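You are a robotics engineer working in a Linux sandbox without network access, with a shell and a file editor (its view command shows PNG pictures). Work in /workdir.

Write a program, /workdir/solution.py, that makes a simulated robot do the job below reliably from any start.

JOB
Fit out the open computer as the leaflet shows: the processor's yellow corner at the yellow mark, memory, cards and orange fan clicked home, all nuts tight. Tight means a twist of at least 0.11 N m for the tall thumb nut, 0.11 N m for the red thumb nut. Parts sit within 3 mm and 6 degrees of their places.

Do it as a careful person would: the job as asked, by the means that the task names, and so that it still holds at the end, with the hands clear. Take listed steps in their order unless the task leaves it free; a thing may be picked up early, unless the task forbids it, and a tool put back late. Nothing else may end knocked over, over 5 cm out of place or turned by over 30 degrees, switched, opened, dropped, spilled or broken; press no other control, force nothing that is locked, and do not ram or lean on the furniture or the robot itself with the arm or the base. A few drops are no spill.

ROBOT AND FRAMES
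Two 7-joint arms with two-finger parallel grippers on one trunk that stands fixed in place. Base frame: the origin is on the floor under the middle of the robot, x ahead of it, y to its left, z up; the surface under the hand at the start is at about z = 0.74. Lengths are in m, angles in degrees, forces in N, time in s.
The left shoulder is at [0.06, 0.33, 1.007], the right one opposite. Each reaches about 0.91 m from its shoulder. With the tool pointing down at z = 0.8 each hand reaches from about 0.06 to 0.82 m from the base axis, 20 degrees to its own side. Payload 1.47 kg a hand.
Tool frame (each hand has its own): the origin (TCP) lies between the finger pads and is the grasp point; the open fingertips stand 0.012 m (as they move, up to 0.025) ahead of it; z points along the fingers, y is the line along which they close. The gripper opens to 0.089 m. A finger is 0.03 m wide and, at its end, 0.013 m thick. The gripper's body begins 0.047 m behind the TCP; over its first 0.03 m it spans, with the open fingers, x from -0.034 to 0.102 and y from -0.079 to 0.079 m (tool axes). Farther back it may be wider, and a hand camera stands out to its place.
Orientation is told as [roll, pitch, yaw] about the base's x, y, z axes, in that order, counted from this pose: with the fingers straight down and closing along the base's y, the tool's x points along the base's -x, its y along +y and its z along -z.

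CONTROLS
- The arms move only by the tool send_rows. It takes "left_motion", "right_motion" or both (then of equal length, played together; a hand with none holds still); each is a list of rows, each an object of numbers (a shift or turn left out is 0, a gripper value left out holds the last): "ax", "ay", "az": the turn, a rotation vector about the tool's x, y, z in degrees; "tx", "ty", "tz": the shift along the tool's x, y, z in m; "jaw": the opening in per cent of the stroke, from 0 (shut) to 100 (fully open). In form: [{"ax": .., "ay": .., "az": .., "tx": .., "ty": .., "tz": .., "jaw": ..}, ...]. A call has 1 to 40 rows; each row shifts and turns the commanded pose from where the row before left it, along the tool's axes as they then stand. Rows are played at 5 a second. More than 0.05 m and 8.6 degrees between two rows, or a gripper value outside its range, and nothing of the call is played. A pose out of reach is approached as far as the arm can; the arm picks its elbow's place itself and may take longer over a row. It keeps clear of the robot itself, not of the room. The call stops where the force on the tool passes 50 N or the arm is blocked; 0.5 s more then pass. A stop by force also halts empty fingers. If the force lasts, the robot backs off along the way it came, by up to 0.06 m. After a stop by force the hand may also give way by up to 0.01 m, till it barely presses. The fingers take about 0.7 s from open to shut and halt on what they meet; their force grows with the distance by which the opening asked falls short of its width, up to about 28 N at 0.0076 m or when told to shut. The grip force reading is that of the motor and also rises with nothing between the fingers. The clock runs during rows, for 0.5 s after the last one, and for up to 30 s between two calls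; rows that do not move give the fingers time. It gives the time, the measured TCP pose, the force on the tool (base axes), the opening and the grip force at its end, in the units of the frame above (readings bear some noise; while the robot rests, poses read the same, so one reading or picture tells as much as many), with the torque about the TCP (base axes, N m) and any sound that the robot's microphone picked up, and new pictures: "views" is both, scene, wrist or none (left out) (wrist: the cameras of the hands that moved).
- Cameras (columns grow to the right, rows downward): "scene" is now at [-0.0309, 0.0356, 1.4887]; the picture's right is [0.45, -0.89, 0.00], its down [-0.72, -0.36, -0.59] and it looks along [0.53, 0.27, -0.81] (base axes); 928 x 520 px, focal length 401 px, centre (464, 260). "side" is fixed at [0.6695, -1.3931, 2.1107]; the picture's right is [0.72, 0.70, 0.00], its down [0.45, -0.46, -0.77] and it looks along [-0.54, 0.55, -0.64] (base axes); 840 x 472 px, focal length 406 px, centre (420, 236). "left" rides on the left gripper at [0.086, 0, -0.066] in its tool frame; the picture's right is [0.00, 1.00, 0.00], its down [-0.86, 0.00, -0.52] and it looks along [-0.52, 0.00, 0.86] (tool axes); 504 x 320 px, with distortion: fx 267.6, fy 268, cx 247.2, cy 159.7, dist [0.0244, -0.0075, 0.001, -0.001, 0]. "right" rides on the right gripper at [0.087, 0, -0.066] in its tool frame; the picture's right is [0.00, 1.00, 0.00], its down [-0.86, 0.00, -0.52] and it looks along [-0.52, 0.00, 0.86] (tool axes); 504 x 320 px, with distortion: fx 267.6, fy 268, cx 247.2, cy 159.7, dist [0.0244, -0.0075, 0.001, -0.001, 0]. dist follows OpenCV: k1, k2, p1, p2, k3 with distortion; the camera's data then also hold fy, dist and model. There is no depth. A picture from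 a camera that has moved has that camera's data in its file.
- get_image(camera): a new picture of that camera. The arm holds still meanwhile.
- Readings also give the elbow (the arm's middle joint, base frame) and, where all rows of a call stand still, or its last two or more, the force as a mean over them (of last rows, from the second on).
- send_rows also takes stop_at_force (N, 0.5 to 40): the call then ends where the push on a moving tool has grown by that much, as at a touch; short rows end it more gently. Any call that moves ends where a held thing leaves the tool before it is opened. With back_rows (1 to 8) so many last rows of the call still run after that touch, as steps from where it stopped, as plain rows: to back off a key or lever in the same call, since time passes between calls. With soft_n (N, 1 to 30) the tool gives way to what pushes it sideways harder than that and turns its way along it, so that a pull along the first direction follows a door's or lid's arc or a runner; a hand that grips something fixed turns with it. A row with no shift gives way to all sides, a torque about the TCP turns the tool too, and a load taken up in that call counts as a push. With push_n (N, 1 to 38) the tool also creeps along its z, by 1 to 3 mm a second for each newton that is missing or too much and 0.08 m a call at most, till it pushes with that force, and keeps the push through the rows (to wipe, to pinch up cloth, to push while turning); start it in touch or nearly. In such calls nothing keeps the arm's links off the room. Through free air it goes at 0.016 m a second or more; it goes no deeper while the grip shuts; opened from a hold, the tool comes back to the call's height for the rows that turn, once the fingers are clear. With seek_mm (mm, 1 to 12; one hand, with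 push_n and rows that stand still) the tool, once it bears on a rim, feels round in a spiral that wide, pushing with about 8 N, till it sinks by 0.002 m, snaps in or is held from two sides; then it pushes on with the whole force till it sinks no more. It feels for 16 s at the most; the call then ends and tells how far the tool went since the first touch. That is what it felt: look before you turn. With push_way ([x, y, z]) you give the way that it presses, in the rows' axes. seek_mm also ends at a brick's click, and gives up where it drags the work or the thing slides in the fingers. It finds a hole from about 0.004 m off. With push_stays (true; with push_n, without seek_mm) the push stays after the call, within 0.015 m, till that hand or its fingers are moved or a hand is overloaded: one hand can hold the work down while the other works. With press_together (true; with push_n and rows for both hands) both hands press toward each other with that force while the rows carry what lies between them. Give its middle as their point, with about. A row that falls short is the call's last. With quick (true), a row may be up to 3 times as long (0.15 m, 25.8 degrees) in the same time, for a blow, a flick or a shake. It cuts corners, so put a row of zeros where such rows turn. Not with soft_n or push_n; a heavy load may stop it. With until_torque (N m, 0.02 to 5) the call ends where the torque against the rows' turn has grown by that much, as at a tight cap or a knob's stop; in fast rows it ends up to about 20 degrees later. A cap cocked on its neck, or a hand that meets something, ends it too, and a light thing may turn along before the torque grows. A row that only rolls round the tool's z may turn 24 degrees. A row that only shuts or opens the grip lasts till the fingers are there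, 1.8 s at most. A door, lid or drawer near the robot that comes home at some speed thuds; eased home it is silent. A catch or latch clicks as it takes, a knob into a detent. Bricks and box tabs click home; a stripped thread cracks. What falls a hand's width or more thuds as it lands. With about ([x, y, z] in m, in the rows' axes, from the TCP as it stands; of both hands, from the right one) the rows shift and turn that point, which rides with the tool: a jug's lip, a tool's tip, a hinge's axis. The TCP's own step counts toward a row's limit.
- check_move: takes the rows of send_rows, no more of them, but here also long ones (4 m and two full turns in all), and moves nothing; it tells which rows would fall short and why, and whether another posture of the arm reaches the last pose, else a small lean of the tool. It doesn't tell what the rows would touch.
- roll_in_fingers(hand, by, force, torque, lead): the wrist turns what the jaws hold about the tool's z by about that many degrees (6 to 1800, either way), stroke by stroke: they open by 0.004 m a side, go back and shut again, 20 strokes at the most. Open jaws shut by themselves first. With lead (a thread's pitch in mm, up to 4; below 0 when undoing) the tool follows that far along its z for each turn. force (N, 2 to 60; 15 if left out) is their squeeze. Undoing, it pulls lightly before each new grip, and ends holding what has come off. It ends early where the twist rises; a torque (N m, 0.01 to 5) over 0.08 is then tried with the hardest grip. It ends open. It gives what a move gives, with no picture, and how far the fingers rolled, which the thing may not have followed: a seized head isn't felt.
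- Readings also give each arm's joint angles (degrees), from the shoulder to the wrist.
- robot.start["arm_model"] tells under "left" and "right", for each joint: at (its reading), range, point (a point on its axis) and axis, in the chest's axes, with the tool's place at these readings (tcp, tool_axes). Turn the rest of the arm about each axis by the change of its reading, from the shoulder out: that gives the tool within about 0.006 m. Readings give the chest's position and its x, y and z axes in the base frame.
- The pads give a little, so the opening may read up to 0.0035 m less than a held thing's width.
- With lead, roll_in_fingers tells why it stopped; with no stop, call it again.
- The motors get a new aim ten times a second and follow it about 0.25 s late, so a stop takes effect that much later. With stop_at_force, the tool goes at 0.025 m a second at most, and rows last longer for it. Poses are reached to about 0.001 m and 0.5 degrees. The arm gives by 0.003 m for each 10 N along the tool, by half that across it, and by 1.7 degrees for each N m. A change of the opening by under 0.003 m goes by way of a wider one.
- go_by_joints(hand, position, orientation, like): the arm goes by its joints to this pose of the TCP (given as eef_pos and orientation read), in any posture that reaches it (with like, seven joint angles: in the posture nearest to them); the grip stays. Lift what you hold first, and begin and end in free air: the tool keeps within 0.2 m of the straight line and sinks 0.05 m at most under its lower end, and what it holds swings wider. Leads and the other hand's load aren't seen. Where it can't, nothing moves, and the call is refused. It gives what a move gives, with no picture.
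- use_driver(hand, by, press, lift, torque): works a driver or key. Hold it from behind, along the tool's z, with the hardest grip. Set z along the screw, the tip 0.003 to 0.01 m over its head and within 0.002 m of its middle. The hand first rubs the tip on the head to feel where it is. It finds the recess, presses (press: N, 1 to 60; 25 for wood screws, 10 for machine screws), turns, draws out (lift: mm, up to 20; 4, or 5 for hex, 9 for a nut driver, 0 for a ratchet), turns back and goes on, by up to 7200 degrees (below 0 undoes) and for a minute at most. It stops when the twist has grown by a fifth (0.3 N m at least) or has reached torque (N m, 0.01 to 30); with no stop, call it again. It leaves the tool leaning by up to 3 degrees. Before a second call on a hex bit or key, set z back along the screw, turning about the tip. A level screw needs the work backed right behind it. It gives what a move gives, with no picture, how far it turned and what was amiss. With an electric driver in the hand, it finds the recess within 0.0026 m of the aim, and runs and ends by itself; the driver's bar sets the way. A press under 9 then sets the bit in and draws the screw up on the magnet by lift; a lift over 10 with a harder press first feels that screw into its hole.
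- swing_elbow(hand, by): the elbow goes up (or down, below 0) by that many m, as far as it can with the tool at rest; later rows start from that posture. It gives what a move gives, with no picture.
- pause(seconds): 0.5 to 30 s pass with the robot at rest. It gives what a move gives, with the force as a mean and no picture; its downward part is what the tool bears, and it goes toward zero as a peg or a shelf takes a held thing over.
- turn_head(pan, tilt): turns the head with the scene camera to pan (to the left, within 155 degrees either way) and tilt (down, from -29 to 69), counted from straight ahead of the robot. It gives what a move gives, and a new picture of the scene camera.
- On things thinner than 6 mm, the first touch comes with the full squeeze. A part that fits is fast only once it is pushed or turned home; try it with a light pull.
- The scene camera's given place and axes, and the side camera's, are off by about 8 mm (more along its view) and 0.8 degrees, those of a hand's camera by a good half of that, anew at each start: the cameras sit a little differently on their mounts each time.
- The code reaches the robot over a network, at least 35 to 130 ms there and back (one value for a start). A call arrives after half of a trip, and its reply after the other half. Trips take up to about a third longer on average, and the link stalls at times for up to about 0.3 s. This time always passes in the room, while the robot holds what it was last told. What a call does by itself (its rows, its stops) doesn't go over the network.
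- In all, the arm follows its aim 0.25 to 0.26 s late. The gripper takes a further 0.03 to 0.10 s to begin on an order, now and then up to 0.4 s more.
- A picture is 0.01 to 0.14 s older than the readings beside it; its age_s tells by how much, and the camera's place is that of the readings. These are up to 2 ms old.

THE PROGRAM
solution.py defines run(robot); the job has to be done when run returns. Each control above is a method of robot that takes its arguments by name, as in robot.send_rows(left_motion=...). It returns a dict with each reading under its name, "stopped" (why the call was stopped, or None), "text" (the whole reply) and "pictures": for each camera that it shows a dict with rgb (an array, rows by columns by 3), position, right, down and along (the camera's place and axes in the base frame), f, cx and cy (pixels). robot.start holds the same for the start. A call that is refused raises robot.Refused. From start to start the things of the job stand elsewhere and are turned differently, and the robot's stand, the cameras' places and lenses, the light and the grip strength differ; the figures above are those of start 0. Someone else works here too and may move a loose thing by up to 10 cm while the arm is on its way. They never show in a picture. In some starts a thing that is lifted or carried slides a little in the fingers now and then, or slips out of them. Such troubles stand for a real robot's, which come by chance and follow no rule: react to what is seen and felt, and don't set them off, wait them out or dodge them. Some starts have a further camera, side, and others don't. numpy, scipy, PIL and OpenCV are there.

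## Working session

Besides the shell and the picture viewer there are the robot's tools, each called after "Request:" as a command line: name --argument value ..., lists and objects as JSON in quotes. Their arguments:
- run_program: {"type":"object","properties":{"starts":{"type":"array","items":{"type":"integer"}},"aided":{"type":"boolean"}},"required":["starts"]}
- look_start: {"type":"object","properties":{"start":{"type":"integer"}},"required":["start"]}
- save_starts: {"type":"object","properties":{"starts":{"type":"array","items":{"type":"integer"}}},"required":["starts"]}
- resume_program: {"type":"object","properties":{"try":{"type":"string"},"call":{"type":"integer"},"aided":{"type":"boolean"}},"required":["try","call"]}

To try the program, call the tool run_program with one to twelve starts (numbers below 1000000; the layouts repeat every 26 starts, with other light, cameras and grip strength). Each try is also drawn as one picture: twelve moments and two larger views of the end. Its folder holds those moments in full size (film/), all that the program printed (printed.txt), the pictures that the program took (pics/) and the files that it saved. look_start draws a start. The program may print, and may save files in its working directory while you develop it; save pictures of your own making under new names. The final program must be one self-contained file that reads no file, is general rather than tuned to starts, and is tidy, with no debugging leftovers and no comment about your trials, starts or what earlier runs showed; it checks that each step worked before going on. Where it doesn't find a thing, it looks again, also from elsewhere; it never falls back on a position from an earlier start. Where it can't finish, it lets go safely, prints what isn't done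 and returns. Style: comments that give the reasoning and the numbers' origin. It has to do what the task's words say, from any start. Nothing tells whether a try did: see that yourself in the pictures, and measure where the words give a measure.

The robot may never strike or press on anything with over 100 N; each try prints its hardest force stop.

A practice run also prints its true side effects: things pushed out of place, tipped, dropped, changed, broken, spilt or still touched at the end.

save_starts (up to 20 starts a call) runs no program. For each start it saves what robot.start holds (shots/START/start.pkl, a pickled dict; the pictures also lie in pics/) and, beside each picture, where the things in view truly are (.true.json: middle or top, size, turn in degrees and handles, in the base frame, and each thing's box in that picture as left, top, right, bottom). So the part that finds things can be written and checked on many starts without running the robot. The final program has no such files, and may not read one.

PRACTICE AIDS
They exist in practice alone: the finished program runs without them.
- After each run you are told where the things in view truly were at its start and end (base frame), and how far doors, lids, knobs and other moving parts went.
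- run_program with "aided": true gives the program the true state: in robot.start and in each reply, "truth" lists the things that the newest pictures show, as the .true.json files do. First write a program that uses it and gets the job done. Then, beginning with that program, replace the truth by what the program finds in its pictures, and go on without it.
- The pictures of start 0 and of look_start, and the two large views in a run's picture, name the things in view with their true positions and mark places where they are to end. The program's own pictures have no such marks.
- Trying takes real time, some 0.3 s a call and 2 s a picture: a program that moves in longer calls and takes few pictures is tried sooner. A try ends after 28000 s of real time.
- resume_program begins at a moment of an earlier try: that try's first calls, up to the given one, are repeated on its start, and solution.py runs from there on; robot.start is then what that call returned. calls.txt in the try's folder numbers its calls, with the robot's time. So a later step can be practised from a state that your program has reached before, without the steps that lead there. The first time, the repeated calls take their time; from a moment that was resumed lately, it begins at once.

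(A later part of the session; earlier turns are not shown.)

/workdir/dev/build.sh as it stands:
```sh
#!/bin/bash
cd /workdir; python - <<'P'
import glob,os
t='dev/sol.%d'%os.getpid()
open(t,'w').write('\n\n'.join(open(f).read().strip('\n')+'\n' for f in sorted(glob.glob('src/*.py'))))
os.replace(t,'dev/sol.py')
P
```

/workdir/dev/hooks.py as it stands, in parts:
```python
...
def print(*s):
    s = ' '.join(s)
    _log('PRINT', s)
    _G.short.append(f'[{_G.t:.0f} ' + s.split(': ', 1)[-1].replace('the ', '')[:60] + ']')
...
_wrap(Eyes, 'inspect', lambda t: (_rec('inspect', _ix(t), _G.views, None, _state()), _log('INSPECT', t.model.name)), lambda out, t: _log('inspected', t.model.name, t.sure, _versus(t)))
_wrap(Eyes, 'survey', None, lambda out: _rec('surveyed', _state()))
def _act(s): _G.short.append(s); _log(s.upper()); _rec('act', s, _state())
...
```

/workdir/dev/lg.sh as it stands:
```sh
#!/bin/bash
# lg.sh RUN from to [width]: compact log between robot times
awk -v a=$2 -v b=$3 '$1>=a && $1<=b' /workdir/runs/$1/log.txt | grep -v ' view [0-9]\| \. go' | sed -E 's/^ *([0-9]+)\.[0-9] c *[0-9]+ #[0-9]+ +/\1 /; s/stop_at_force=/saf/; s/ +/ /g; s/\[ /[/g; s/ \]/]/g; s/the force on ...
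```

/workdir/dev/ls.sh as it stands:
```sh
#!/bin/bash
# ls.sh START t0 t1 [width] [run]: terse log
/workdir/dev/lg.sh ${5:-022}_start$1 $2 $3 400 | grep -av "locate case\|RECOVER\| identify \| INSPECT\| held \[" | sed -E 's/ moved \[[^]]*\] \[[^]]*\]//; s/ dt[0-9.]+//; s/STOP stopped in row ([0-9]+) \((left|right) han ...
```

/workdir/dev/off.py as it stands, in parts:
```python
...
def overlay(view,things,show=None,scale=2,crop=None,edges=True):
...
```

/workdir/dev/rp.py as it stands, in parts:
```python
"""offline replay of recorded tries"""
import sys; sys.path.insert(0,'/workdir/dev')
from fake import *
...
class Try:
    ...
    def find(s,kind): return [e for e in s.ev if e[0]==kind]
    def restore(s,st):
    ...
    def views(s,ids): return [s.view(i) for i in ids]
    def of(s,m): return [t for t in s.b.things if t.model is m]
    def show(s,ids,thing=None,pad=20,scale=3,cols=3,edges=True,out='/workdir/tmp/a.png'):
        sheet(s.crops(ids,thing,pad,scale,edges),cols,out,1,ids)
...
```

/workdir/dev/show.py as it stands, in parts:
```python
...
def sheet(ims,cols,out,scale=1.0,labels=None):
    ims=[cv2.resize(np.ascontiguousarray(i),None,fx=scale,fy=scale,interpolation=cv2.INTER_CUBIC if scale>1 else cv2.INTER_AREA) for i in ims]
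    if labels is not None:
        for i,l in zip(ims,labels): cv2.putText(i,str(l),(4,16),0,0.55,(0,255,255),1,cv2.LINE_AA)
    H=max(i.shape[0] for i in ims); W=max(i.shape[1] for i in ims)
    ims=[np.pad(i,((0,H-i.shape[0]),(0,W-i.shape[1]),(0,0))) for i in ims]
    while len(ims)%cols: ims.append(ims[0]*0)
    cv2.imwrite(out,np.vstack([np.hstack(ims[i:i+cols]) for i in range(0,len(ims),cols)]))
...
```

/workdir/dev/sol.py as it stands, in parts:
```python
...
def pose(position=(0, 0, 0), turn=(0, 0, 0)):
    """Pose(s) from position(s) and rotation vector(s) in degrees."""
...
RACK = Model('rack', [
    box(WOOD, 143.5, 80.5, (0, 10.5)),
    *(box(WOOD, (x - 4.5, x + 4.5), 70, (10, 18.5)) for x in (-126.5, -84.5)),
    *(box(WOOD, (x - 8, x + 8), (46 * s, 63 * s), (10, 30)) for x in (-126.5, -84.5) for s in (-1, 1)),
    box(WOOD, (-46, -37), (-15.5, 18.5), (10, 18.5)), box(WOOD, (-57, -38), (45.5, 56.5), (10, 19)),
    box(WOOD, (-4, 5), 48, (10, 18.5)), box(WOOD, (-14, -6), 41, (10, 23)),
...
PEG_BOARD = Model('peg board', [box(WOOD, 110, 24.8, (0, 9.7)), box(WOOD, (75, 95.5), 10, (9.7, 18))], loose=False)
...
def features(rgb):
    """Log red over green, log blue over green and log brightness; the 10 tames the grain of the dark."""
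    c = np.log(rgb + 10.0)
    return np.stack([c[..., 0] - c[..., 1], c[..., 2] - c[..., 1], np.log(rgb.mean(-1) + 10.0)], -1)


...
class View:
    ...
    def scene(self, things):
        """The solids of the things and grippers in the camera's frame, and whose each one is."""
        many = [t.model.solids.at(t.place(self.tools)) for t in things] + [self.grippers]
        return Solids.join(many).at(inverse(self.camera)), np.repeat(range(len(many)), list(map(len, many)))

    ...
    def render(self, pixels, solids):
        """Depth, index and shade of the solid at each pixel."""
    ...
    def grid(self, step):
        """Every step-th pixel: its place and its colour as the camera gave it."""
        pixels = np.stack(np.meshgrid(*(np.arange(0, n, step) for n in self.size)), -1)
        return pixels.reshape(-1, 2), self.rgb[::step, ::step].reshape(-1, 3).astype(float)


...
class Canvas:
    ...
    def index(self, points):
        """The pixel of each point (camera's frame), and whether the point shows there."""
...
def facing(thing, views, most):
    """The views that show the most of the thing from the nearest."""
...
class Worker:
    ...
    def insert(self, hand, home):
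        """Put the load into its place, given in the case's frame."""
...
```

```bash
cd /workdir; cat src/25_colours.py | cut -c1-200; sed -n 1,60p dev/off.py | grep -n "def "; cat > tmp/a.py <<'E'
import sys; sys.path.insert(0,'/workdir/dev')
from rp import *
ims=[]
for st in (346,358,360,318):
    t=Try(f'026_start{st}'); t.restore(t.find('surveyed')[0][-1])
    T={346:pose((535.2,504.2,740),1*Z),358:pose((532,533,740),3*Z),360:pose((474.2,537.9,740),7*Z),318:pose((529,525,740),5*Z)}[st]
    t.b.rack.T=T
    vs=facing(t.b.rack,t.views(range(3,22)),2)
    for v in vs: ims.append(overlay(v,t.b.known,scale=1.3,edges=(v is vs[0])))
sheet(ims,2,'/workdir/tmp/a.png',1,None)
E
python3 tmp/a.py
```

```text
# -------------------------------------------------------------------- colours
PALETTE = [
    (CLOTH, 0.90, (-0.18, 0.11, 4.84), (0.02, 0.02, 0.24)),
    (CLOTH, 0.10, (-0.18, 0.05, 4.00), (0.04, 0.05, 0.45)),
    (CLOTH + SIDE, 1.00, (-0.18, 0.11, 4.83), (0.02, 0.02, 0.23)),
    (GREEN, 0.41, (-0.70, -0.47, 4.11), (0.12, 0.08, 0.28)),
    (GREEN, 0.35, (-0.98, -0.70, 4.15), (0.08, 0.08, 0.21)),
    (GREEN, 0.24, (-0.38, -0.26, 4.41), (0.17, 0.11, 0.29)),
    (GREEN + SIDE, 0.74, (-0.49, -0.57, 3.59), (0.26, 0.23, 0.33)),
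    (GREEN + SIDE, 0.26, (-0.08, -0.08, 4.57), (0.07, 0.06, 0.27)),
    (BLUE, 0.49, (-0.69, 0.59, 4.48), (0.13, 0.04, 0.25)),
    (BLUE, 0.28, (-0.45, 0.49, 4.58), (0.11, 0.08, 0.31)),
    (BLUE, 0.23, (-0.68, 0.84, 3.67), (0.18, 0.14, 0.30)),
    (BLUE + SIDE, 0.61, (0.04, 0.24, 3.24), (0.17, 0.22, 0.46)),
    (BLUE + SIDE, 0.39, (-0.53, 0.66, 3.74), (0.28, 0.17, 0.43)),
    (RED, 1.00, (1.21, -0.21, 4.29), (0.15, 0.06, 0.19)),
    (RED + SIDE, 1.00, (1.25, -0.23, 3.78), (0.26, 0.16, 0.36)),
    (YELLOW, 0.69, (0.13, -1.51, 4.88), (0.02, 0.26, 0.17)),
    (YELLOW, 0.31, (0.10, -0.82, 5.03), (0.04, 0.20, 0.18)),
    (YELLOW + SIDE, 0.52, (0.21, -0.93, 3.57), (0.12, 0.45, 0.37)),
    (YELLOW + SIDE, 0.48, (0.13, -1.30, 4.69), (0.04, 0.40, 0.34)),
    (ORANGE, 0.43, (0.96, -0.67, 4.31), (0.14, 0.16, 0.32)),
    (ORANGE, 0.39, (0.68, -0.35, 4.84), (0.07, 0.12, 0.23)),
    (ORANGE, 0.19, (1.32, -0.18, 3.28), (0.39, 0.19, 0.36)),
    (ORANGE + SIDE, 0.44, (0.94, -0.68, 4.35), (0.13, 0.15, 0.30)),
    (ORANGE + SIDE, 0.38, (0.68, -0.35, 4.83), (0.07, 0.11, 0.22)),
    (ORANGE + SIDE, 0.18, (1.28, -0.23, 3.31), (0.37, 0.22, 0.37)),
    (WOOD, 0.47, (0.22, -0.44, 4.66), (0.03, 0.07, 0.19)),
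    (WOOD, 0.30, (0.28, -0.61, 4.33), (0.04, 0.08, 0.24)),
    (WOOD, 0.23, (0.44, -0.56, 3.60), (0.08, 0.16, 0.34)),
    (WOOD + SIDE, 0.51, (0.44, -0.52, 3.41), (0.11, 0.21, 0.40)),
    (WOOD + SIDE, 0.36, (0.23, -0.48, 4.29), (0.05, 0.11, 0.31)),
    (WOOD + SIDE, 0.13, (0.02, -0.08, 4.28), (0.08, 0.11, 0.31)),
    (BLACK, 0.54, (0.05, -0.08, 3.75), (0.05, 0.05, 0.37)),
    (BLACK, 0.46, (-0.01, 0.00, 4.38), (0.04, 0.04, 0.27)),
    (BLACK + SIDE, 1.00, (-0.01, -0.03, 3.10), (0.09, 0.09, 0.51)),
    (DARK, 0.66, (-0.03, 0.02, 4.55), (0.03, 0.03, 0.30)),
    (DARK, 0.15, (-0.02, -0.02, 4.95), (0.03, 0.04, 0.20)),
    (DARK, 0.19, (0.00, -0.06, 3.93), (0.05, 0.05, 0.27)),
    (DARK + SIDE, 0.72, (-0.10, 0.04, 3.61), (0.06, 0.05, 0.47)),
    (DARK + SIDE, 0.28, (0.10, -0.17, 3.81), (0.07, 0.10, 0.45)),
    (METAL, 0.72, (-0.02, -0.05, 4.85), (0.03, 0.04, 0.32)),
    (METAL, 0.28, (0.05, -0.19, 3.75), (0.05, 0.08, 0.45)),
    (METAL + SIDE, 0.45, (-0.06, -0.02, 4.45), (0.06, 0.08, 0.32)),
    (METAL + SIDE, 0.30, (-0.03, -0.19, 4.05), (0.08, 0.10, 0.35)),
    (METAL + SIDE, 0.25, (0.24, -0.32, 3.85), (0.25, 0.16, 0.29)),
    (WHITE, 0.80, (-0.01, -0.06, 5.07), (0.03, 0.03, 0.21)),
    (WHITE, 0.20, (0.03, -0.17, 4.33), (0.04, 0.07, 0.33)),
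    (WHITE + SIDE, 0.80, (0.00, -0.05, 4.78), (0.03, 0.04, 0.34)),
    (WHITE + SIDE, 0.20, (0.05, -0.13, 4.08), (0.08, 0.11, 0.36)),
    (TEAL, 0.73, (-1.16, -0.01, 3.99), (0.17, 0.03, 0.20)),
    (TEAL, 0.27, (-0.47, -0.07, 4.09), (0.27, 0.05, 0.30)),
    (TEAL + SIDE, 0.73, (-1.15, -0.01, 4.00), (0.17, 0.03, 0.20)),
    (TEAL + SIDE, 0.27, (-0.47, -0.07, 4.09), (0.27, 0.05, 0.30)),
    (GOLD, 0.48, (0.19, -1.26, 4.57), (0.03, 0.14, 0.17)),
    (GOLD, 0.30, (0.25, -1.64, 4.50), (0.03, 0.14, 0.18)),
    (GOLD, 0.22, (0.01, -0.66, 4.54), (0.14, 0.13, 0.38)),
    (GOLD + SIDE, 0.72, (0.16, -1.21, 3.99), (0.09, 0.24, 0.23)),
    (GOLD + SIDE, 0.28, (0.01, -0.52, 4.20), (0.06, 0.25, 0.23)),
]
CLOTH_COLOUR = np.array([100, 122, 138.0])  # pictures are balanced so that the table has this colour


def features(rgb):
    """Log red over green, log blue over green and log brightness; the 10 tames the grain of the dark."""
    c = np.log(rgb + 10.0)
    return np.stack([c[..., 0] - c[..., 1], c[..., 2] - c[..., 1], np.log(rgb.mean(-1) + 10.0)], -1)


def likelihoods():
    """For each of 64 ** 3 colours and each shade: log of how much likelier it is there than anywhere."""
    levels = np.arange(64, dtype=np.float32) * 4 + 1.5
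    f = features(np.stack(np.meshgrid(levels, levels, levels, indexing='ij'), -1).reshape(-1, 3))
    density = np.full((SHADES, len(f)), 1e-4, np.float32)
    for shade, share, mean, spread in PALETTE:
        density[shade] += share / np.prod(spread) * (1 + norm((f - mean) / spread) ** 2 / 8) ** -5.5
    density[:CLOTH] = density[CLOTH:PRINT].mean(0)
    density[PRINT:] = density[GREEN:PRINT].max(0) / 1.5  # the leaflet and the room have every colour
    return np.log(0.98 * density / density[ANY] + 0.02).T.astype(np.float16, order='C')


LIKE = likelihoods()
# Only its small yellow corner tells the processor from a label or a glint, so yellow counts fivefold.
STRESS = np.where(np.arange(SHADES) // 2 == YELLOW // 2, 5, 1).astype(np.float32)


def colour_codes(rgb):
    c = np.clip(rgb, 0, 255).astype(np.int32) >> 2
    return c[..., 0] << 12 | c[..., 1] << 6 | c[..., 2]
8:def tool_of(p,o):
10:def cam_of(p):
12:def load(run):
26:def truth_list(views):
32:def from_truth(t):
37:def overlay(view,things,show=None,scale=2,crop=None,edges=True):
52:def crop_of(view,thing,pad=12):
56:def prep(st,run='016'):Traceback (most recent call last):
  File "/workdir/tmp/a.py", line 9, in <module>
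    for v in vs: ims.append(overlay(v,t.b.known,scale=1.3,edges=(v is vs[0])))
                            ~~~~~~~^^^^^^^^^^^^^^^^^^^^^^^^^^^^^^^^^^^^^^^^^^
  File "/workdir/dev/off.py", line 48, in overlay
    im=im[y0:y1,x0:x1].copy(); im[e]=(255,0,255)
       ~~^^^^^^^^^^^^^
TypeError: slice indices must be integers or None or have an __index__ method
```

View /workdir/tmp/a.png

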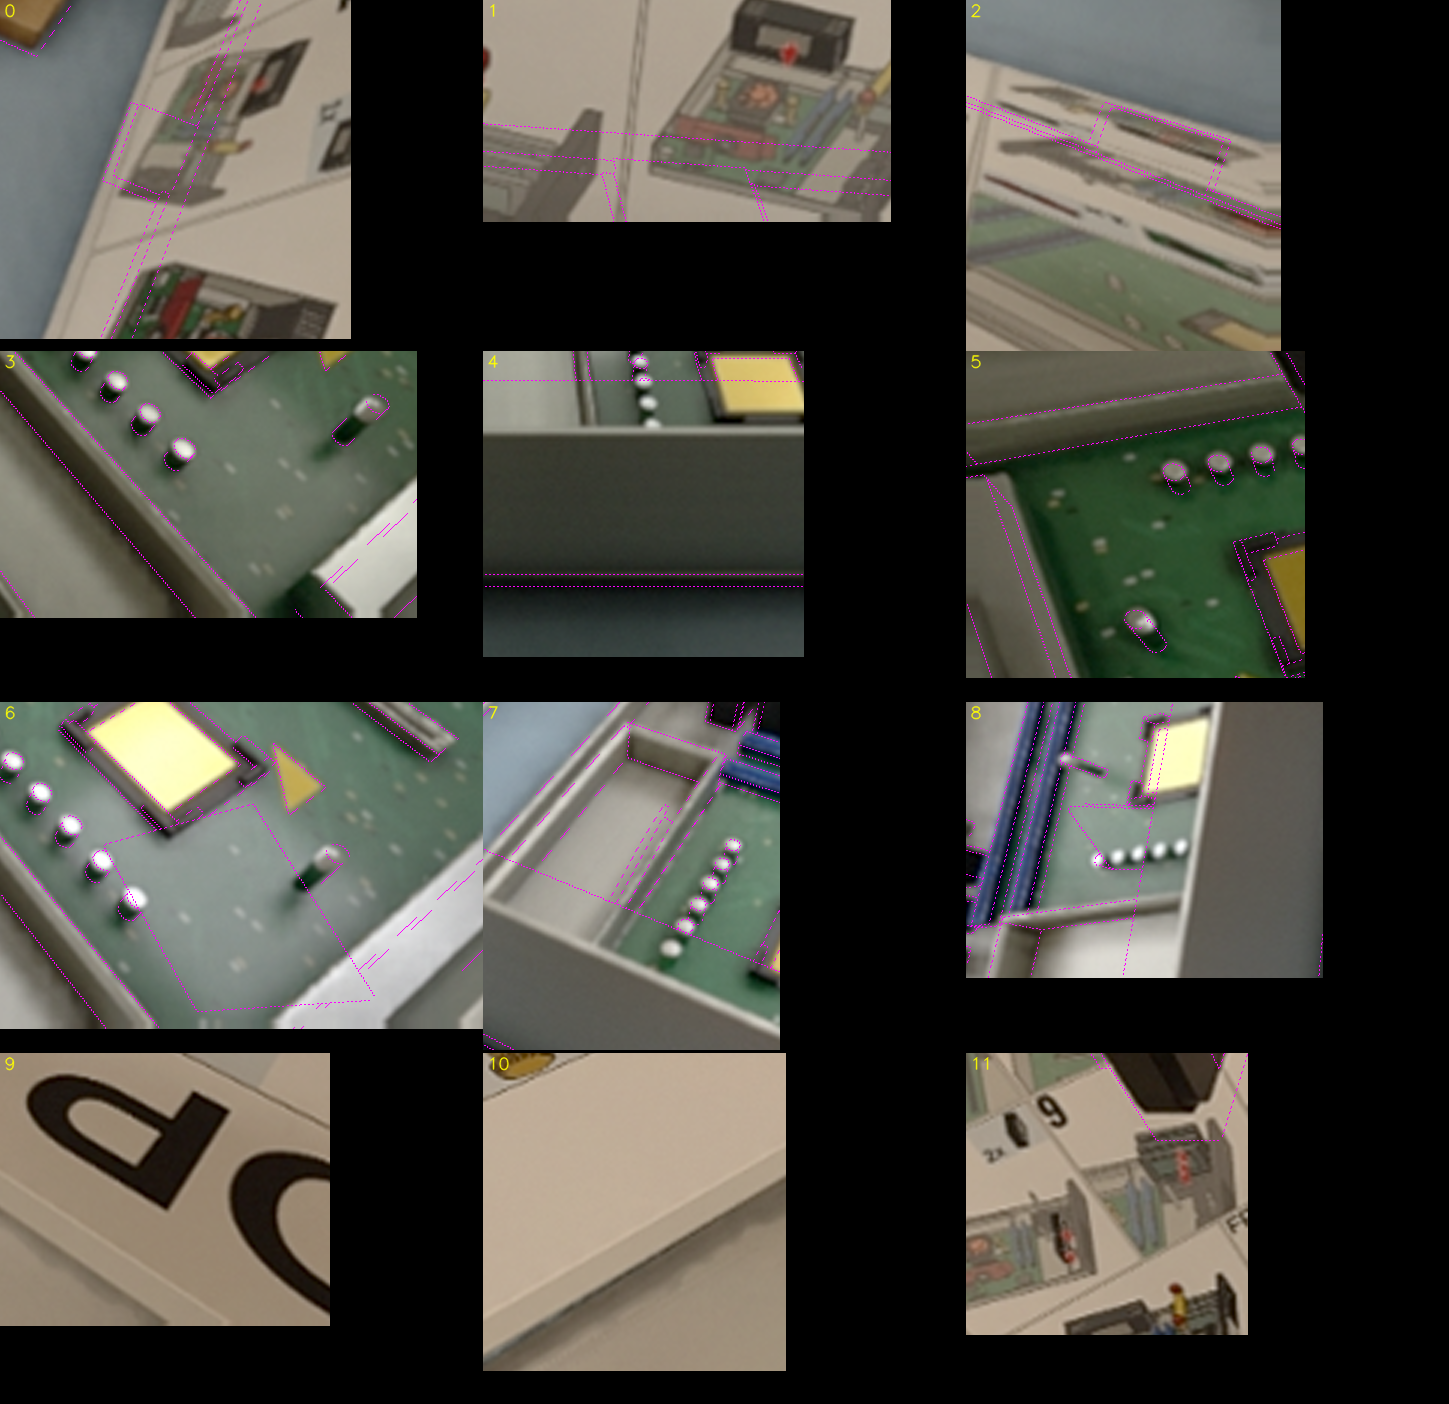

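```bash
cd /workdir; sed -i 's/scale=1.3/scale=1/; s/sheet(ims,2/sheet(ims,4/' tmp/a.py; python3 tmp/a.py
```

```text
(no output)
```

View /workdir/tmp/a.png

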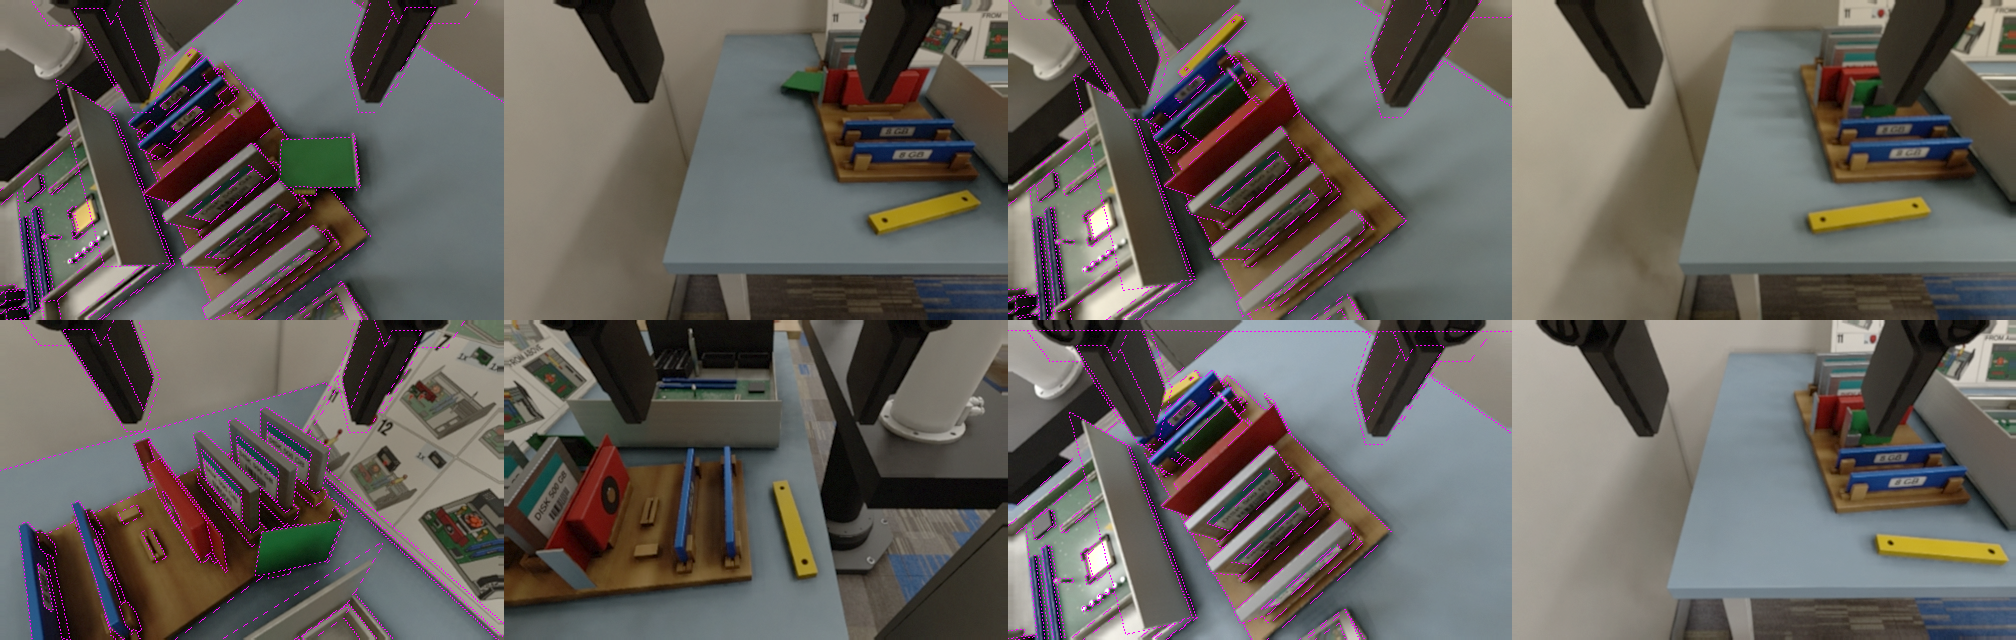

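```bash
cd /workdir; cat > tmp/a.py <<'E'
import sys; sys.path.insert(0,'/workdir/dev')
from rp import *
np.set_printoptions(precision=2,suppress=True)
for st in (346,358,360,318,340,352,355,357,359,361,362,363):
    t=Try(f'026_start{st}'); t.restore(t.find('surveyed')[0][-1])
    T={346:pose((535.2,504.2,740),1*Z),358:pose((532,533,740),3*Z),360:pose((474.2,537.9,740),7*Z),318:pose((529,525,740),5*Z)}.get(st)
    if T is not None: t.b.rack.T=T
    out=[]
    for m in (RACK,PEG_BOARD):
      F={WOOD:[],WOOD+1:[]}
      for v in t.views(range(3,22)):
        px,col=v.grid(4); solids,owner=v.scene(t.b.known); d,hit,sh=v.render(px,solids); k=[x.model for x in t.b.known].index(m)
        for s in F: F[s].append(features(col*v.gain)[(sh==s)&(np.append(owner,-1)[hit]==k)])
      for s in F:
        f=np.vstack(F[s]); q=np.percentile(f,[25,50,75],axis=0); out+=[q[1]]+([(q[2]-q[0])/1.35] if m is RACK else [])
    print(st,*out[:5])
E
python3 tmp/a.py
```

```text
346 [ 0.37 -0.52  3.76] [0.13 0.21 0.52] [ 0.39 -0.39  3.33] [0.15 0.29 0.58] [ 0.23 -0.41  4.62]
358 [ 0.34 -0.57  3.82] [0.14 0.19 0.5 ] [ 0.33 -0.36  3.41] [0.19 0.3  0.68] [ 0.2  -0.4   4.71]
360 [ 0.39 -0.59  3.83] [0.12 0.21 0.53] [ 0.42 -0.39  3.24] [0.17 0.29 0.51] [ 0.26 -0.57  4.48]
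318 [ 0.29 -0.5   4.06] [0.11 0.14 0.5 ] [ 0.32 -0.4   3.62] [0.17 0.29 0.59] [ 0.2  -0.33  4.71]
340 [ 0.3  -0.45  4.04] [0.12 0.23 0.43] [ 0.4  -0.44  3.47] [0.18 0.29 0.59] [ 0.23 -0.37  4.65]
352 [ 0.4  -0.55  3.91] [0.13 0.22 0.45] [ 0.45 -0.35  3.2 ] [0.2  0.27 0.5 ] [ 0.24 -0.43  4.63]
355 [ 0.31 -0.58  4.15] [0.13 0.22 0.46] [ 0.43 -0.56  3.63] [0.18 0.35 0.68] [ 0.23 -0.45  4.66]
357 [ 0.35 -0.6   4.07] [0.12 0.19 0.54] [ 0.42 -0.42  3.4 ] [0.17 0.31 0.57] [ 0.23 -0.41  4.7 ]
359 [ 0.35 -0.62  4.06] [0.11 0.18 0.32] [ 0.43 -0.51  3.54] [0.17 0.28 0.56] [ 0.23 -0.43  4.67]
361 [ 0.33 -0.55  4.03] [0.13 0.19 0.49] [ 0.42 -0.52  3.59] [0.16 0.29 0.41] [ 0.22 -0.39  4.69]
362 [ 0.29 -0.52  4.24] [0.13 0.22 0.65] [ 0.38 -0.54  3.82] [0.15 0.33 0.57] [ 0.23 -0.46  4.67]
363 [ 0.33 -0.5   3.78] [0.13 0.21 0.59] [ 0.39 -0.4   3.37] [0.17 0.27 0.5 ] [ 0.21 -0.4   4.59]
```

```bash
cd /workdir; cat src/00_head.py; sed -n 60,182p src/10_geometry.py; cat src/30_views.py | sed -n 1,95p; grep -a "search\|identify" runs/026_start363/log.txt | sed -E 's/ +/ /g; s/#[0-9]+ //; s/^ *[0-9.]+ c ?//; s/ gap.*//; s/search //' | tr '\n' ';' | cut -c1-1500
```

```text
"""Fit out the open computer as its leaflet shows.

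Every thing on the table has a model made of a few coloured solids.  The hand
cameras are calibrated on the case, the models are fitted to their pictures, and
the same models keep the grippers clear of everything.  Each part is then taken
home in a loop of look, plan, act and check, so a part that was moved, has slid
or has fallen is simply found and planned for again.

Lengths are in mm and poses are 4 x 4 matrices; only class Hand speaks to the
robot, in its metres.
"""
import itertools

import cv2
import numpy as np
from scipy.spatial import ConvexHull
from scipy.spatial.transform import Rotation

cv2.setNumThreads(1)
TABLE = 740.0  # height of the table top, from the task
X, Y, Z = np.eye(3)
RANDOM = np.random.default_rng(0)

def norm(v):
    return np.sqrt(np.einsum('...i,...i', v, v))


def unit(v):
    return v / (norm(v)[..., None] + 1e-12)


def angle(a, b):
    """Angle between unit vectors, in degrees."""
    return np.degrees(np.arccos(np.clip(np.sum(a * b, -1), -1, 1)))


BOX, ROD, WEDGE = range(3)


class Solids:
    """Boxes, rods (round about their z) and wedges (the half of a box at its -x -y corner)."""

    def __init__(self, T, half, kind, paint):
        self.T, self.half, self.kind, self.paint = T, half, kind, paint

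    @staticmethod
    def join(many):
        return Solids(*(np.concatenate([getattr(s, name) for s in many])
                        for name in ('T', 'half', 'kind', 'paint')))

    def __getitem__(self, which):
        return Solids(self.T[which], self.half[which], self.kind[which], self.paint[which])

    def __len__(self):
        return len(self.half)

    def at(self, T):
        return Solids(T @ self.T, self.half, self.kind, self.paint)

    def corners(self):
        signs = np.array(list(itertools.product((-1, 1), repeat=3)))
        return apply(self.T, signs * self.half[:, None])

    def contain(self, points):
        """Whether each point lies inside any of the solids."""
        p = apply(inverse(self.T), points) / self.half[:, None]
        kind = self.kind[:, None]
        return ((np.abs(p).max(-1) < 1) & ((kind != ROD) | (norm(p[..., :2]) < 1))
                & ((kind != WEDGE) | (p[..., 0] + p[..., 1] < 0))).any(0)


def cast(rays, solids):
    """Depth and index (-1 for none) of the first solid on each ray (x, y, 1) from the origin."""
    depth, index = np.full(len(rays), 1e6), np.full(len(rays), -1)
    if not len(rays):
        return depth, index
    # Only rays within the bounds of a solid's projected corners are tested against it.
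    corners = solids.corners()
    ahead = corners[..., 2] > 1
    flat = corners[..., :2] / np.maximum(corners[..., 2:], 1)
    low, high = flat.min(1).astype(np.float32), flat.max(1).astype(np.float32)
    x, y = rays[:, 0].astype(np.float32), rays[:, 1].astype(np.float32)
    near = np.flatnonzero(ahead.any(1) & (low[:, 0] < x.max()) & (high[:, 0] > x.min())
                          & (low[:, 1] < y.max()) & (high[:, 1] > y.min()))
    low, high = low[near], high[near]
    s, r = np.nonzero((x > low[:, :1]) & (x < high[:, :1]) & (y > low[:, 1:]) & (y < high[:, 1:]))
    s = near[s]
    # In a solid's own frame, scaled to the unit cube, a ray is o + t d.
    back = (inverse(solids.T)[:, :3] / solids.half[:, :, None]).transpose(1, 2, 0)
    o = back[:, 3][:, s]
    d = back[:, 0][:, s] * x[r] + back[:, 1][:, s] * y[r] + back[:, 2][:, s] + 1e-12
    middle, reach = -o / d, 1 / np.abs(d)
    enter, leave = (middle - reach).max(0), (middle + reach).min(0)
    k = np.flatnonzero(solids.kind[s] == ROD)
    a = d[0, k] ** 2 + d[1, k] ** 2
    b = -(o[0, k] * d[0, k] + o[1, k] * d[1, k]) / a
    root = np.sqrt(np.maximum(b * b - (o[0, k] ** 2 + o[1, k] ** 2 - 1) / a, 0))
    enter[k], leave[k] = np.maximum(enter[k], b - root), np.minimum(leave[k], b + root)
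    k = np.flatnonzero(solids.kind[s] == WEDGE)
    slope = d[0, k] + d[1, k]
    cut = -(o[0, k] + o[1, k]) / slope
    enter[k] = np.where(slope < 0, np.maximum(enter[k], cut), enter[k])
    leave[k] = np.where(slope > 0, np.minimum(leave[k], cut), leave[k])
    k = np.flatnonzero((enter < leave) & (enter > 0))
    np.minimum.at(depth, r[k], enter[k])
    k = k[enter[k] == depth[r[k]]]
    index[r[k]] = s[k]
    return depth, index


def clearance(moving, poses, fixed, sweep=(0, 0, 0), enough=30.0):
    """For each pose, the gap between `moving` put there and `fixed` (below 0: overlap).

    All solids count as boxes, and `moving` is smeared along its `sweep` vector (base axes).
    The gap is the widest along the 15 separating axes, and is told up to `enough`.
    """
    poses = poses.reshape(-1, 4, 4)
    out = np.full(len(poses), float(enough))
    sweep = np.broadcast_to(np.asarray(sweep, float) / 2, (len(poses), 3))
    T = poses[:, None] @ moving.T
    centre = T[..., :3, 3] + sweep[:, None]
    extent = np.einsum('pmij,mj->pmi', np.abs(T[..., :3, :3]), moving.half) + np.abs(sweep[:, None])
    other = np.einsum('fij,fj->fi', np.abs(fixed.T[:, :3, :3]), fixed.half) + enough
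    near = np.ones(centre.shape[:2] + (len(fixed),), bool)
    for i in range(3):
        near &= np.abs(centre[..., i, None] - fixed.T[:, i, 3]) < extent[..., i, None] + other[:, i]
    pairs = np.argwhere(near)
    for first in range(0, len(pairs), 20000):  # in pieces, to bound the memory
        p, m, f = pairs[first:first + 20000].T
        into = np.swapaxes(fixed.T[f, :3, :3], 1, 2)
        R = (into @ T[p, m, :3, :3]).transpose(1, 2, 0)
        c = np.einsum('nij,nj->in', into, centre[p, m] - fixed.T[f, :3, 3])
        s = np.einsum('nij,nj->in', into, sweep[p])
        a, b, A = fixed.half[f].T, moving.half[m].T, np.abs(R)
        gap = np.maximum((np.abs(c) - np.abs(s) - a - (A * b).sum(1)).max(0),
                         (np.abs((R * c[:, None]).sum(0)) - np.abs((R * s[:, None]).sum(0))
                          - b - (A * a[:, None]).sum(0)).max(0))
        for i, j in itertools.product(range(3), repeat=2):
            u, v, x, y = (i + 1) % 3, (i + 2) % 3, (j + 1) % 3, (j + 2) % 3
            wide = (np.abs(c[v] * R[u, j] - c[u] * R[v, j]) - np.abs(s[v] * R[u, j] - s[u] * R[v, j])
                    - a[u] * A[v, j] - a[v] * A[u, j] - b[x] * A[i, y] - b[y] * A[i, x])
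            length = np.hypot(R[u, j], R[v, j])
            gap = np.maximum(gap, np.where(length > 0.05, wide / np.maximum(length, 0.05), -1e6))
        np.minimum.at(out, p, gap)
    return out
# --------------------------------------------------------------------- seeing

class Thing:
    """A model and where it is: in the base frame or, while a hand holds it, in that tool's."""

    def __init__(self, model, T=None):
        self.model, self.T, self.hand = model, T, None
        self.seat = None  # its pose in the case's frame, once it is built in
        self.last = None  # where it was before it was lost
        self.sure = False  # whether its pose is good enough to grip it by
        self.fast = False  # whether it has clicked home or has caught its thread
        self.views = []  # the close views by which it was last measured
        self.failed = []  # hands and grips that came to nothing

    def lose(self):
        self.last, self.T, self.seat, self.sure, self.views = self.T, None, None, False, []

    def place(self, tools):
        return self.T if self.hand is None else tools[self.hand] @ self.T


def solids_of(things):
    """The solids of those things that lie in a known place."""
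    return Solids.join([t.model.solids.at(t.T) for t in things if t.T is not None and t.hand is None])


class View:
    """One picture of a hand camera, freed of distortion, with both tools as they then stood."""

    def __init__(self, picture, hand, tools, grippers, mount):
        self.hand, self.tools, self.grippers, self.mount = hand, tools, grippers, mount
        self.focal = np.array([picture['f'], picture['fy']])
        self.centre = np.array([picture['cx'], picture['cy']])
        K = np.diag([*self.focal, 1.0])
        K[:2, 2] = self.centre
        self.size = np.array(picture['rgb'].shape[1::-1])
        maps = cv2.initUndistortRectifyMap(K, np.array(picture['dist']), None, K, tuple(self.size), cv2.CV_32FC1)
        self.rgb = cv2.remap(np.ascontiguousarray(picture['rgb']), *maps, cv2.INTER_CUBIC,
                             borderMode=cv2.BORDER_REPLICATE)
        self.gain = np.ones(3)
        self.shift = np.zeros(3)  # what fits have added to the tool's position as it was read

    @property
    def camera(self):
        return self.tools[self.hand] @ self.mount

    def project(self, points):
        """Pixels of points given in the camera's frame."""
        return points[..., :2] / np.maximum(points[..., 2:], 1) * self.focal + self.centre

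    def inside(self, pixels, border=0):
        room = np.minimum(pixels, self.size - 1 - pixels) - border
        return np.minimum(room[..., 0], room[..., 1]) >= 0

    def may_show(self, middle, radius):
        """Whether a ball in the camera's frame reaches into the picture."""
        slack = radius * self.focal[0] / np.maximum(middle[..., 2:], 1)
        return (middle[..., 2] > 20) & self.inside(self.project(middle), -slack)

    def scene(self, things):
        """The solids of the things and grippers in the camera's frame, and whose each one is."""
        many = [t.model.solids.at(t.place(self.tools)) for t in things] + [self.grippers]
        return Solids.join(many).at(inverse(self.camera)), np.repeat(range(len(many)), list(map(len, many)))

    def rays(self, pixels):
        return np.column_stack([(pixels - self.centre) / self.focal, np.ones(len(pixels))])

    def render(self, pixels, solids):
        """Depth, index and shade of the solid at each pixel."""
        rays, back = self.rays(pixels), inverse(solids.T)
        depth, hit = cast(rays, solids)
        p = (np.einsum('nij,nj->ni', back[hit, :3, :3], rays * depth[:, None]) + back[hit, :3, 3]) / solids.half[hit]
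        normal = p * ((np.abs(p) > 0.999) | ((solids.kind[hit] == ROD) & (np.abs(p[:, 2]) < 0.999))[:, None] * (X + Y > 0))
        up = np.einsum('ni,ni->n', normal, (back[:, :3, :3] @ self.camera[2, :3])[hit])
        return depth, hit, np.where(hit < 0, ANY, solids.paint[hit] + (up < 0.55))

    def grid(self, step):
        """Every step-th pixel: its place and its colour as the camera gave it."""
        pixels = np.stack(np.meshgrid(*(np.arange(0, n, step) for n in self.size)), -1)
        return pixels.reshape(-1, 2), self.rgb[::step, ::step].reshape(-1, 3).astype(float)


def balance(views):
    """Gains that give the table its standard colour: it is the commonest blue-grey ahead of the robot."""
    found = [CLOTH_COLOUR[None]]
    for view in views:
        pixels, colours = view.grid(4)
        rays = view.rays(pixels) @ view.camera[:3, :3].T
        spots = view.camera[:3, 3] + rays * (TABLE - view.camera[2, 3]) / np.minimum(rays[:, 2:], -1e-3)
        f = features(colours)
        found.append(colours[(np.abs(spots[:, :2] - (600, 330)) < (200, 430)).all(1)
                             & (np.abs(f - (-0.18, 0.08, 4.7)) < (0.15, 0.14, 0.9)).all(1)])
    found = np.vstack(found)
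    tint = features(found)[:, :2]
    return CLOTH_COLOUR / np.median(found[norm(tint - np.median(tint, 0)) < 0.04], 0)
6 identify [0, 1, 2] None;8 leaflet like 0.89 met 0.36;13 identify [0, 1, 2, 3, 7, 11, 15] None;31 case like 1.27 met 0.29;38 identify [0, 1, 2, 3, 4, 5, 6, 7, 8, 9, 10, 11, 12, 13, 14, 15, 16, 17] None;47 leaflet like 1.33 met 0.29;58 rack like -0.19 met 0.20;62 peg board like 1.83 met 0.81;67 power supply like 1.36 met 0.73;71 graphics card like 1.80 met 0.82;76 disk drive like 1.19 met 0.71;80 disk drive like 0.79 met 0.73;84 disk drive like 0.98 met 0.80;88 heat sink like 0.41 met 0.63;92 case fan like 1.80 met 0.65;96 case fan like 1.75 met 0.73;100 orange fan like 0.94 met 0.59;104 network card like 1.20 met 0.72;108 memory stick like 2.04 met 0.76;112 memory stick like 2.27 met 0.89;116 clamp bar like 12.71 met 0.83;119 processor like 1.78 met 0.79;123 tall thumb nut like 1.98 met 0.80;127 tall thumb nut like 2.22 met 0.91;129 red thumb nut like 1.66 met 0.83;133 red thumb nut like 2.05 met 0.92;133 identify [0, 1, 2, 3, 4, 5, 6, 7, 8, 9, 10, 11, 12, 13, 14, 15, 16, 17] None;143 rack like 1.48 met 0.28;157 identify [0, 1, 2, 3, 4, 5, 6, 7, 8, 9, 10, 11, 12, 13, 14, 15, 16, 17, 22, 23, 24, 25, 26, 27, 28, 29] None;
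```

```bash
cd /workdir; cat runs/02[026]_start*/log.txt | grep -a " search " | grep -av "rack\|leaflet\|peg board" | sed -E 's/.*search (.*) like ([-0-9.]+) met ([0-9.]+) gap ([-0-9]+) (.*)/\2 \3 \4 \1 \5/' | awk '$2>0.5 && $1<0.1 {print}' | cut -c1-100 | head -20; echo; dev/ls.sh 341 440 700 150 | grep -av "locate tall\|^[0-9]* l [0-9]* \[.*saf4 -> .* w[0-9]* *$" | head -50
```

```text
-1.12 0.92 -10 memory stick err [   6.3 -298.3  -15.6] yaw 91/1 tilt 126/0 BAD
-0.46 0.55 -6 disk drive err [  73.5 -291.5   -8.6] yaw 91/-89 tilt 172/0 BAD
-0.52 0.55 -8 disk drive err [-181.8 -710.2  -10.6] yaw -124/-85 tilt 176/0 BAD
-0.07 0.58 -13 network card err [ -89.4 -710.   -10.1] yaw 7/-87 tilt 5/0 BAD
-0.36 0.70 -0 processor err [ 0.4 -0.3  0.2] yaw 137/136 tilt 0/0

440 l 30 [-2 34 0] push_n=3 -> [483 273 829] [0 -5 52] F [1 1 2] w17 
442 l 6 push_n=3 -> [484 275 835] [0 -4 53] F [0 0 0] w17 
442 PRINT tall thumb nut: the tall thumb nut did not catch its thread
446 l 9 [-7 0 -89] saf16 -> [483 274 926] [0 -4 53] F [0 0 0] w17 
446 I5
463 l 11 [0 0 13] saf4 -> [483 284 829] [0 -2 -57] F [0 0 0] w17 row10 touch
480 l 3 seek_mm=3 push_n=6 -> [486 282 828] [0 -3 -57] F [0 0 6] w18 went: [0.0011, -0.0017, -0.0014]
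480 PRINT tall thumb nut: the tall thumb nut is not on its stud
481 l 10 [-5 0 -96] saf16 -> [484 282 829] [0 -3 -57] F [0 0 0] w18 row2 touch
482 l 1 [24] -> [484 282 829] [0 -3 -57] F [0 0 0] w23 
485 l 7 [-3 0 -60] saf25 -> [485 283 891] [0 -3 -57] F [0 0 0] w23 
492 locate_seated tall thumb nut [73, 74, 75] met 54 51 90 91 of 111 err [0 0 -1] yaw -57/21 tilt 0/0
492 is_home False [0 0 3] 0.25643121372721434
492 UNSCREW
494 l 1 [33] -> [441 249 923] [-20 9 148] F [0 0 0] w33 
571 . ro l by=-1200 torque=0.32 -> [485 280 831] [0 0 -153] F [0 0 0] w27 STOP fingers rolled: -539 | strokes: 8 | it turns too hard, or the strokes s
640 . ro l by=-1200 torque=0.32 -> [485 280 831] [0 0 -34] F [0 0 0] w26 fingers rolled: -840 | strokes: 6
```

```bash
cd /workdir; awk '$1>=495 && $1<=1300' runs/022_start341/log.txt | grep -a " \. ro \|locate_seated\|PRINT\|locate_nut" | sed -E 's/ +/ /g; s/^ *([0-9]+)\.[0-9] c ?[0-9]+ #[0-9]+/\1/; s/moved \[[^]]*\] \[[^]]*\]//; s/\| (left|right) joints.*//' | cut -c1-330 | head -14; grep -a -A3 "roll_in" runs/022_start341/calls.txt | head -12 | cut -c1-250; cat runs/022_start*/log.txt | grep -a " \. ro " | sed -E 's/.* dt[0-9.]+ //; s/[-0-9.]+/N/g' | cut -c1-200 | sort | uniq -c | sort -rn
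```

```text
571 . ro l by=-1200 torque=0.32 -> [485.6 280.7 831.8] [ -0.1 0.1 -153.2] F [-0.6 -0.5 0. ] w27.6 dt69.2 STOP fingers rolled: -539.0 | strokes: 8 | stopped: it turns too hard, or the strokes slip, at about 0.18 N m
640 . ro l by=-1200 torque=0.32 -> [485.4 280.4 831.5] [ 0.1 0. -34.3] F [ 0. 0.1 -0.4] w26.9 dt68.5 fingers rolled: -840.0 | strokes: 6
704 . ro l by=-1200 torque=0.32 -> [485.8 279.1 832.5] [ 0.1 0.1 -145.3] F [0. 1.1 0.6] w28.1 dt64.7 fingers rolled: -430.0 | strokes: 7
713 locate_seated tall thumb nut [78, 79, 80] met 57 46 86 85 of 98  err [-0.4 -0.1 -0.9] yaw -57/27 tilt 0/0
796 . ro l by=-1200 torque=0.32 -> [486.2 279.9 834. ] [ 0.2 0.1 -37.5] F [ 0. 0.5 -0.1] w17.6 dt71.1 STOP fingers rolled: -680.0 | strokes: 9 | stopped: it has come off its thread and is still held
887 PRINT tall thumb nut: the tall thumb nut is not on its stud
918 PRINT tall thumb nut: the tall thumb nut is not on its stud
932 locate_seated tall thumb nut [94, 95, 96] met 58 47 90 90 of 110  err [-0.5 0. -1.4] yaw -65/-142 tilt 0/0
971 . ro l by=-1200 torque=0.32 -> [487.3 280.8 828.4] [ -0.2 0. 167.6] F [-1.3 0. -0.2] w27.4 dt28.9 STOP fingers rolled: -154.0 | strokes: 4 | stopped: it turns too hard, or the strokes slip, at about 0.19 N m
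1002 . ro l by=-1200 torque=0.32 -> [485.4 280.3 829.4] [ 0. -0.1 -157.7] F [-0.3 -0.4 0.2] w27.4 dt30.6 STOP fingers rolled: -189.0 | strokes: 4 | stopped: it turns too hard, or the strokes slip, at about 0.18 N m
1085 . ro l by=-1200 torque=0.32 -> [486.3 281.2 830.4] [ 0. -0.6 -133. ] F [-0.3 0.4 0.4] w26.8 dt82.8 fingers rolled: -565.0 | strokes: 10
1094 locate_seated tall thumb nut [99, 100, 101] met 57 44 87 87 of 100  err [-0.6 0. -0.9] yaw -65/-140 tilt 0/0
1138 . ro l by=-1200 torque=0.32 -> [487.1 280.5 828.7] [ 0.2 0.2 -139.3] F [-0.1 -1.1 -0.6] w27.4 dt32.3 STOP fingers rolled: -186.0 | strokes: 4 | stopped: it turns too hard, or the strokes slip, at about 0.19 N m
1221 . ro l by=-1200 torque=0.32 -> [485.8 280.1 829.4] [ 0.1 -0.2 -114.2] F [-0.3 -0.2 0.6] w26.8 dt83.9 fingers rolled: -566.0 | strokes: 10
218 571.5 s roll_in_fingers
219 640.0 s roll_in_fingers
220 704.7 s roll_in_fingers
221 707.6 s send_rows
222 708.8 s go_by_joints
223 708.9 s get_image
--
234 796.3 s roll_in_fingers
235 800.4 s send_rows
236 822.3 s go_by_joints
237 822.4 s get_image
--
     72  fingers rolled: N | strokes: N
     39 STOP fingers rolled: N | strokes: N | stopped: the twist at the wrist rose to the torque asked for
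      9 STOP fingers rolled: N | strokes: N | stopped: it turns too hard, or the strokes slip, at about N N m
      1 STOP fingers rolled: N | strokes: N | stopped: it has come off its thread and is still held
```

```bash
cd /workdir; dev/ls.sh 362 690 722 150 | head -12; echo; dev/ls.sh 362 1030 1100 130 | head -24; echo; dev/ls.sh 355 1240 1295 130 | tail -14; grep -a "locate graphics" runs/022_start355/log.txt | tail -7 | sed -E 's/ +/ /g; s/met [0-9 ]* of/of/' | cut -c1-150
```

```text
698 . ro l by=900 torque=0.16 -> [413 360 822] [0 0 108] F [0 0 0] w27 STOP fingers rolled: 216 | strokes: 4 | the twist at the wrist rose to the torq
701 l 7 [0 0 -66] saf16 -> [412 360 888] [0 0 108] F [0 0 0] w27 
701 locate_nut tall thumb nut [89] met 61 60 69 44 38 of 35 err [0 0 -1] yaw -90/-97 tilt 0/0
701 screwed True
701 ===== tall thumb nut
701 S
703 l 1 [33] -> [412 360 887] [0 0 108] F [0 0 0] w33 
706 locate tall thumb nut [90] met 71 74 of 30 err [-1 0 -2] yaw -90/80 tilt 0/0
707 l 3 [0 0 20] saf4 -> [415 460 871] [0 0 -150] F [0 0 0] w33 
707 locate tall thumb nut [90, 91] met 71 78 of 60 err [-1 0 -2] yaw -90/80 tilt 0/0
712 l 19 [0 0 45] saf4 -> [414 459 835] [0 0 -150] F [0 0 0] w33 row17 touch
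712 PRINT tall thumb nut: the fingers met something before they were round the tall thumb nut

1032 locate orange fan [103] met 60 60 of 118 err [0 0 0] yaw -175/-85 tilt 0/0
1036 l 8 [0 0 70] saf4 -> [514 11 810] [0 0 94] F [0 0 1] w74 
1036 locate orange fan [103, 104] met 61 63 of 236 err [0 0 0] yaw -175/-85 tilt 0/0
1041 l 19 [0 0 45] saf4 -> [512 10 764] [0 0 94] F [1 -1 -1] w74 
1042 l 1 [0] -> [513 9 766] [0 0 94] F [0 0 2] w59 
1048 l 13 [0 0 -124] saf16 -> [514 10 889] [0 0 94] F [0 0 0] w59 
1048 I0
1054 l 2 [-7 0 0] saf4 -> [413 402 891] [0 7 -90] F [0 0 0] w59 
1057 l 6 [-7 0 57] saf4 -> [414 404 832] [0 7 -90] F [0 0 0] w59 
1059 l 1 [0 0 5] saf4 -> [414 403 827] [0 8 -90] F [0 1 0] w59 
1061 l 11 [-1 0 12] saf4 -> [414 404 820] [0 8 -90] F [0 1 0] w59 row10 touch
1064 l 8 soft_n=2 push_n=15 -> [415 404 816] [0 8 -90] F [-2 0 14] w59 
1071 l 3 seek_mm=4 push_n=15 -> [415 407 816] [0 6 -89] F [0 0 0] w59 STOP went: [-0.0008, 0.0035, -0.0012] | stopped in row 3 (le
1071 PRINT orange fan: the orange fan did not go in
1075 l 8 [8 0 -75] saf16 -> [414 408 891] [0 6 -89] F [0 0 0] w59 
1075 I8
1078 l 1 [4 0 0] saf4 -> [414 408 890] [0 6 -89] F [0 0 0] w59 
1081 l 6 [-6 0 57] saf4 -> [414 408 832] [0 6 -89] F [0 0 0] w59 
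1083 l 1 [0 0 4] saf4 -> [413 409 829] [0 5 -89] F [1 0 0] w59 
1086 l 11 [-1 0 12] saf4 -> [414 409 817] [0 5 -90] F [0 -1 2] w59 
1088 l 8 soft_n=2 push_n=15 -> [414 409 814] [0 5 -90] F [-1 0 13] w59 heard: snap
1090 l 1 [75] -> [414 409 814] [0 5 -90] F [0 0 0] w76 
1092 l 10 [0 0 -45] saf8 -> [413 404 852] [0 5 -90] F [0 0 0] w76 
1094 l 3 [0 0 -22] saf16 -> [412 401 875] [0 5 -90] F [0 0 0] w76 

1241 r 19 [0 0 45] saf4 -> [571 0 945] [-45 -4 -179] F [0 0 0] w23 
1242 r 1 [0] -> [571 0 945] [-45 -4 -179] F [0 0 0] w14 
1243 l 1 [67] -> [556 20 950] [-43 -16 -21] F [0 0 0] w67 
1249 l 14 [0 0 -140] saf16 -> [564 120 1048] [-43 -16 -21] F [0 0 0] w67 
1249 I30
1266 r 10 [45 1 82] saf4 -> [495 319 804] [0 -29 89] F [0 0 0] w14 
1268 r 1 [2 0 -1] saf4 -> [495 314 804] [0 -34 88] F [0 0 0] w14 
1269 r 1 [3 0 4] saf4 -> [495 316 797] [0 -34 88] F [0 0 0] w14 
1272 r 10 [6 0 9] saf4 -> [496 316 786] [0 -34 89] F [0 2 0] w14 
1274 r 8 soft_n=2 push_n=15 -> [496 317 785] [0 -34 89] F [-2 0 14] w14 
1291 r 3 seek_mm=4 push_n=15 -> [494 315 787] [-2 -35 88] F [3 4 4] w14 went: [-0.0016, 0.0001, -0.0003]
1291 PRINT graphics card: the graphics card did not go in
1236.8 c 382 #450 locate graphics card held [138, 139] of 106 moved [ 0. -0. -0.] [ 0. -0.2 -0. ] err [-0.3 0.7 0.9] yaw -21/-21 tilt 49/49
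1249.9 c 383 #455 locate graphics card held [140] of 16 moved [0. 0. 0.] [ 0. -0.2 0. ] err [-0.1 0.3 1.1] yaw -21/-21 tilt 49/49
1261.0 c 384 #458 locate graphics card held [141] of 18 moved [0. 0. 0.] [-0. -0.1 0. ] err [ 0.9 1.1 -1.4] yaw -91/-91 tilt 0/0
1266.4 c 384 #460 locate graphics card held [142] of 17 moved [-0.2 0. 5.7] [-0. 4.5 0. ] err [ 1.4 3.9 -5.4] yaw -91/-91 tilt 5/0 BAD
1299.2 c 386 #468 locate graphics card held [143] of 23 moved [-0.1 -0. -1.4] [ 0. -1. -0.1] err [ 2.3 2.3 -3.3] yaw -91/-91 tilt 1/4 BAD
1304.4 c 386 #470 locate graphics card held [144] of 19 moved [-0. -0. -0.] [ 0. 0. -0.] err [-0.4 2.1 -2.5] yaw -91/-91 tilt 0/3 BAD
1333.3 c 395 #477 locate graphics card held [145] of 23 moved [0. 0. 0.] [ 0. -0. 0.] err [ 1.3 3.6 -2.6] yaw -90/-90 tilt 0/3 BAD
```

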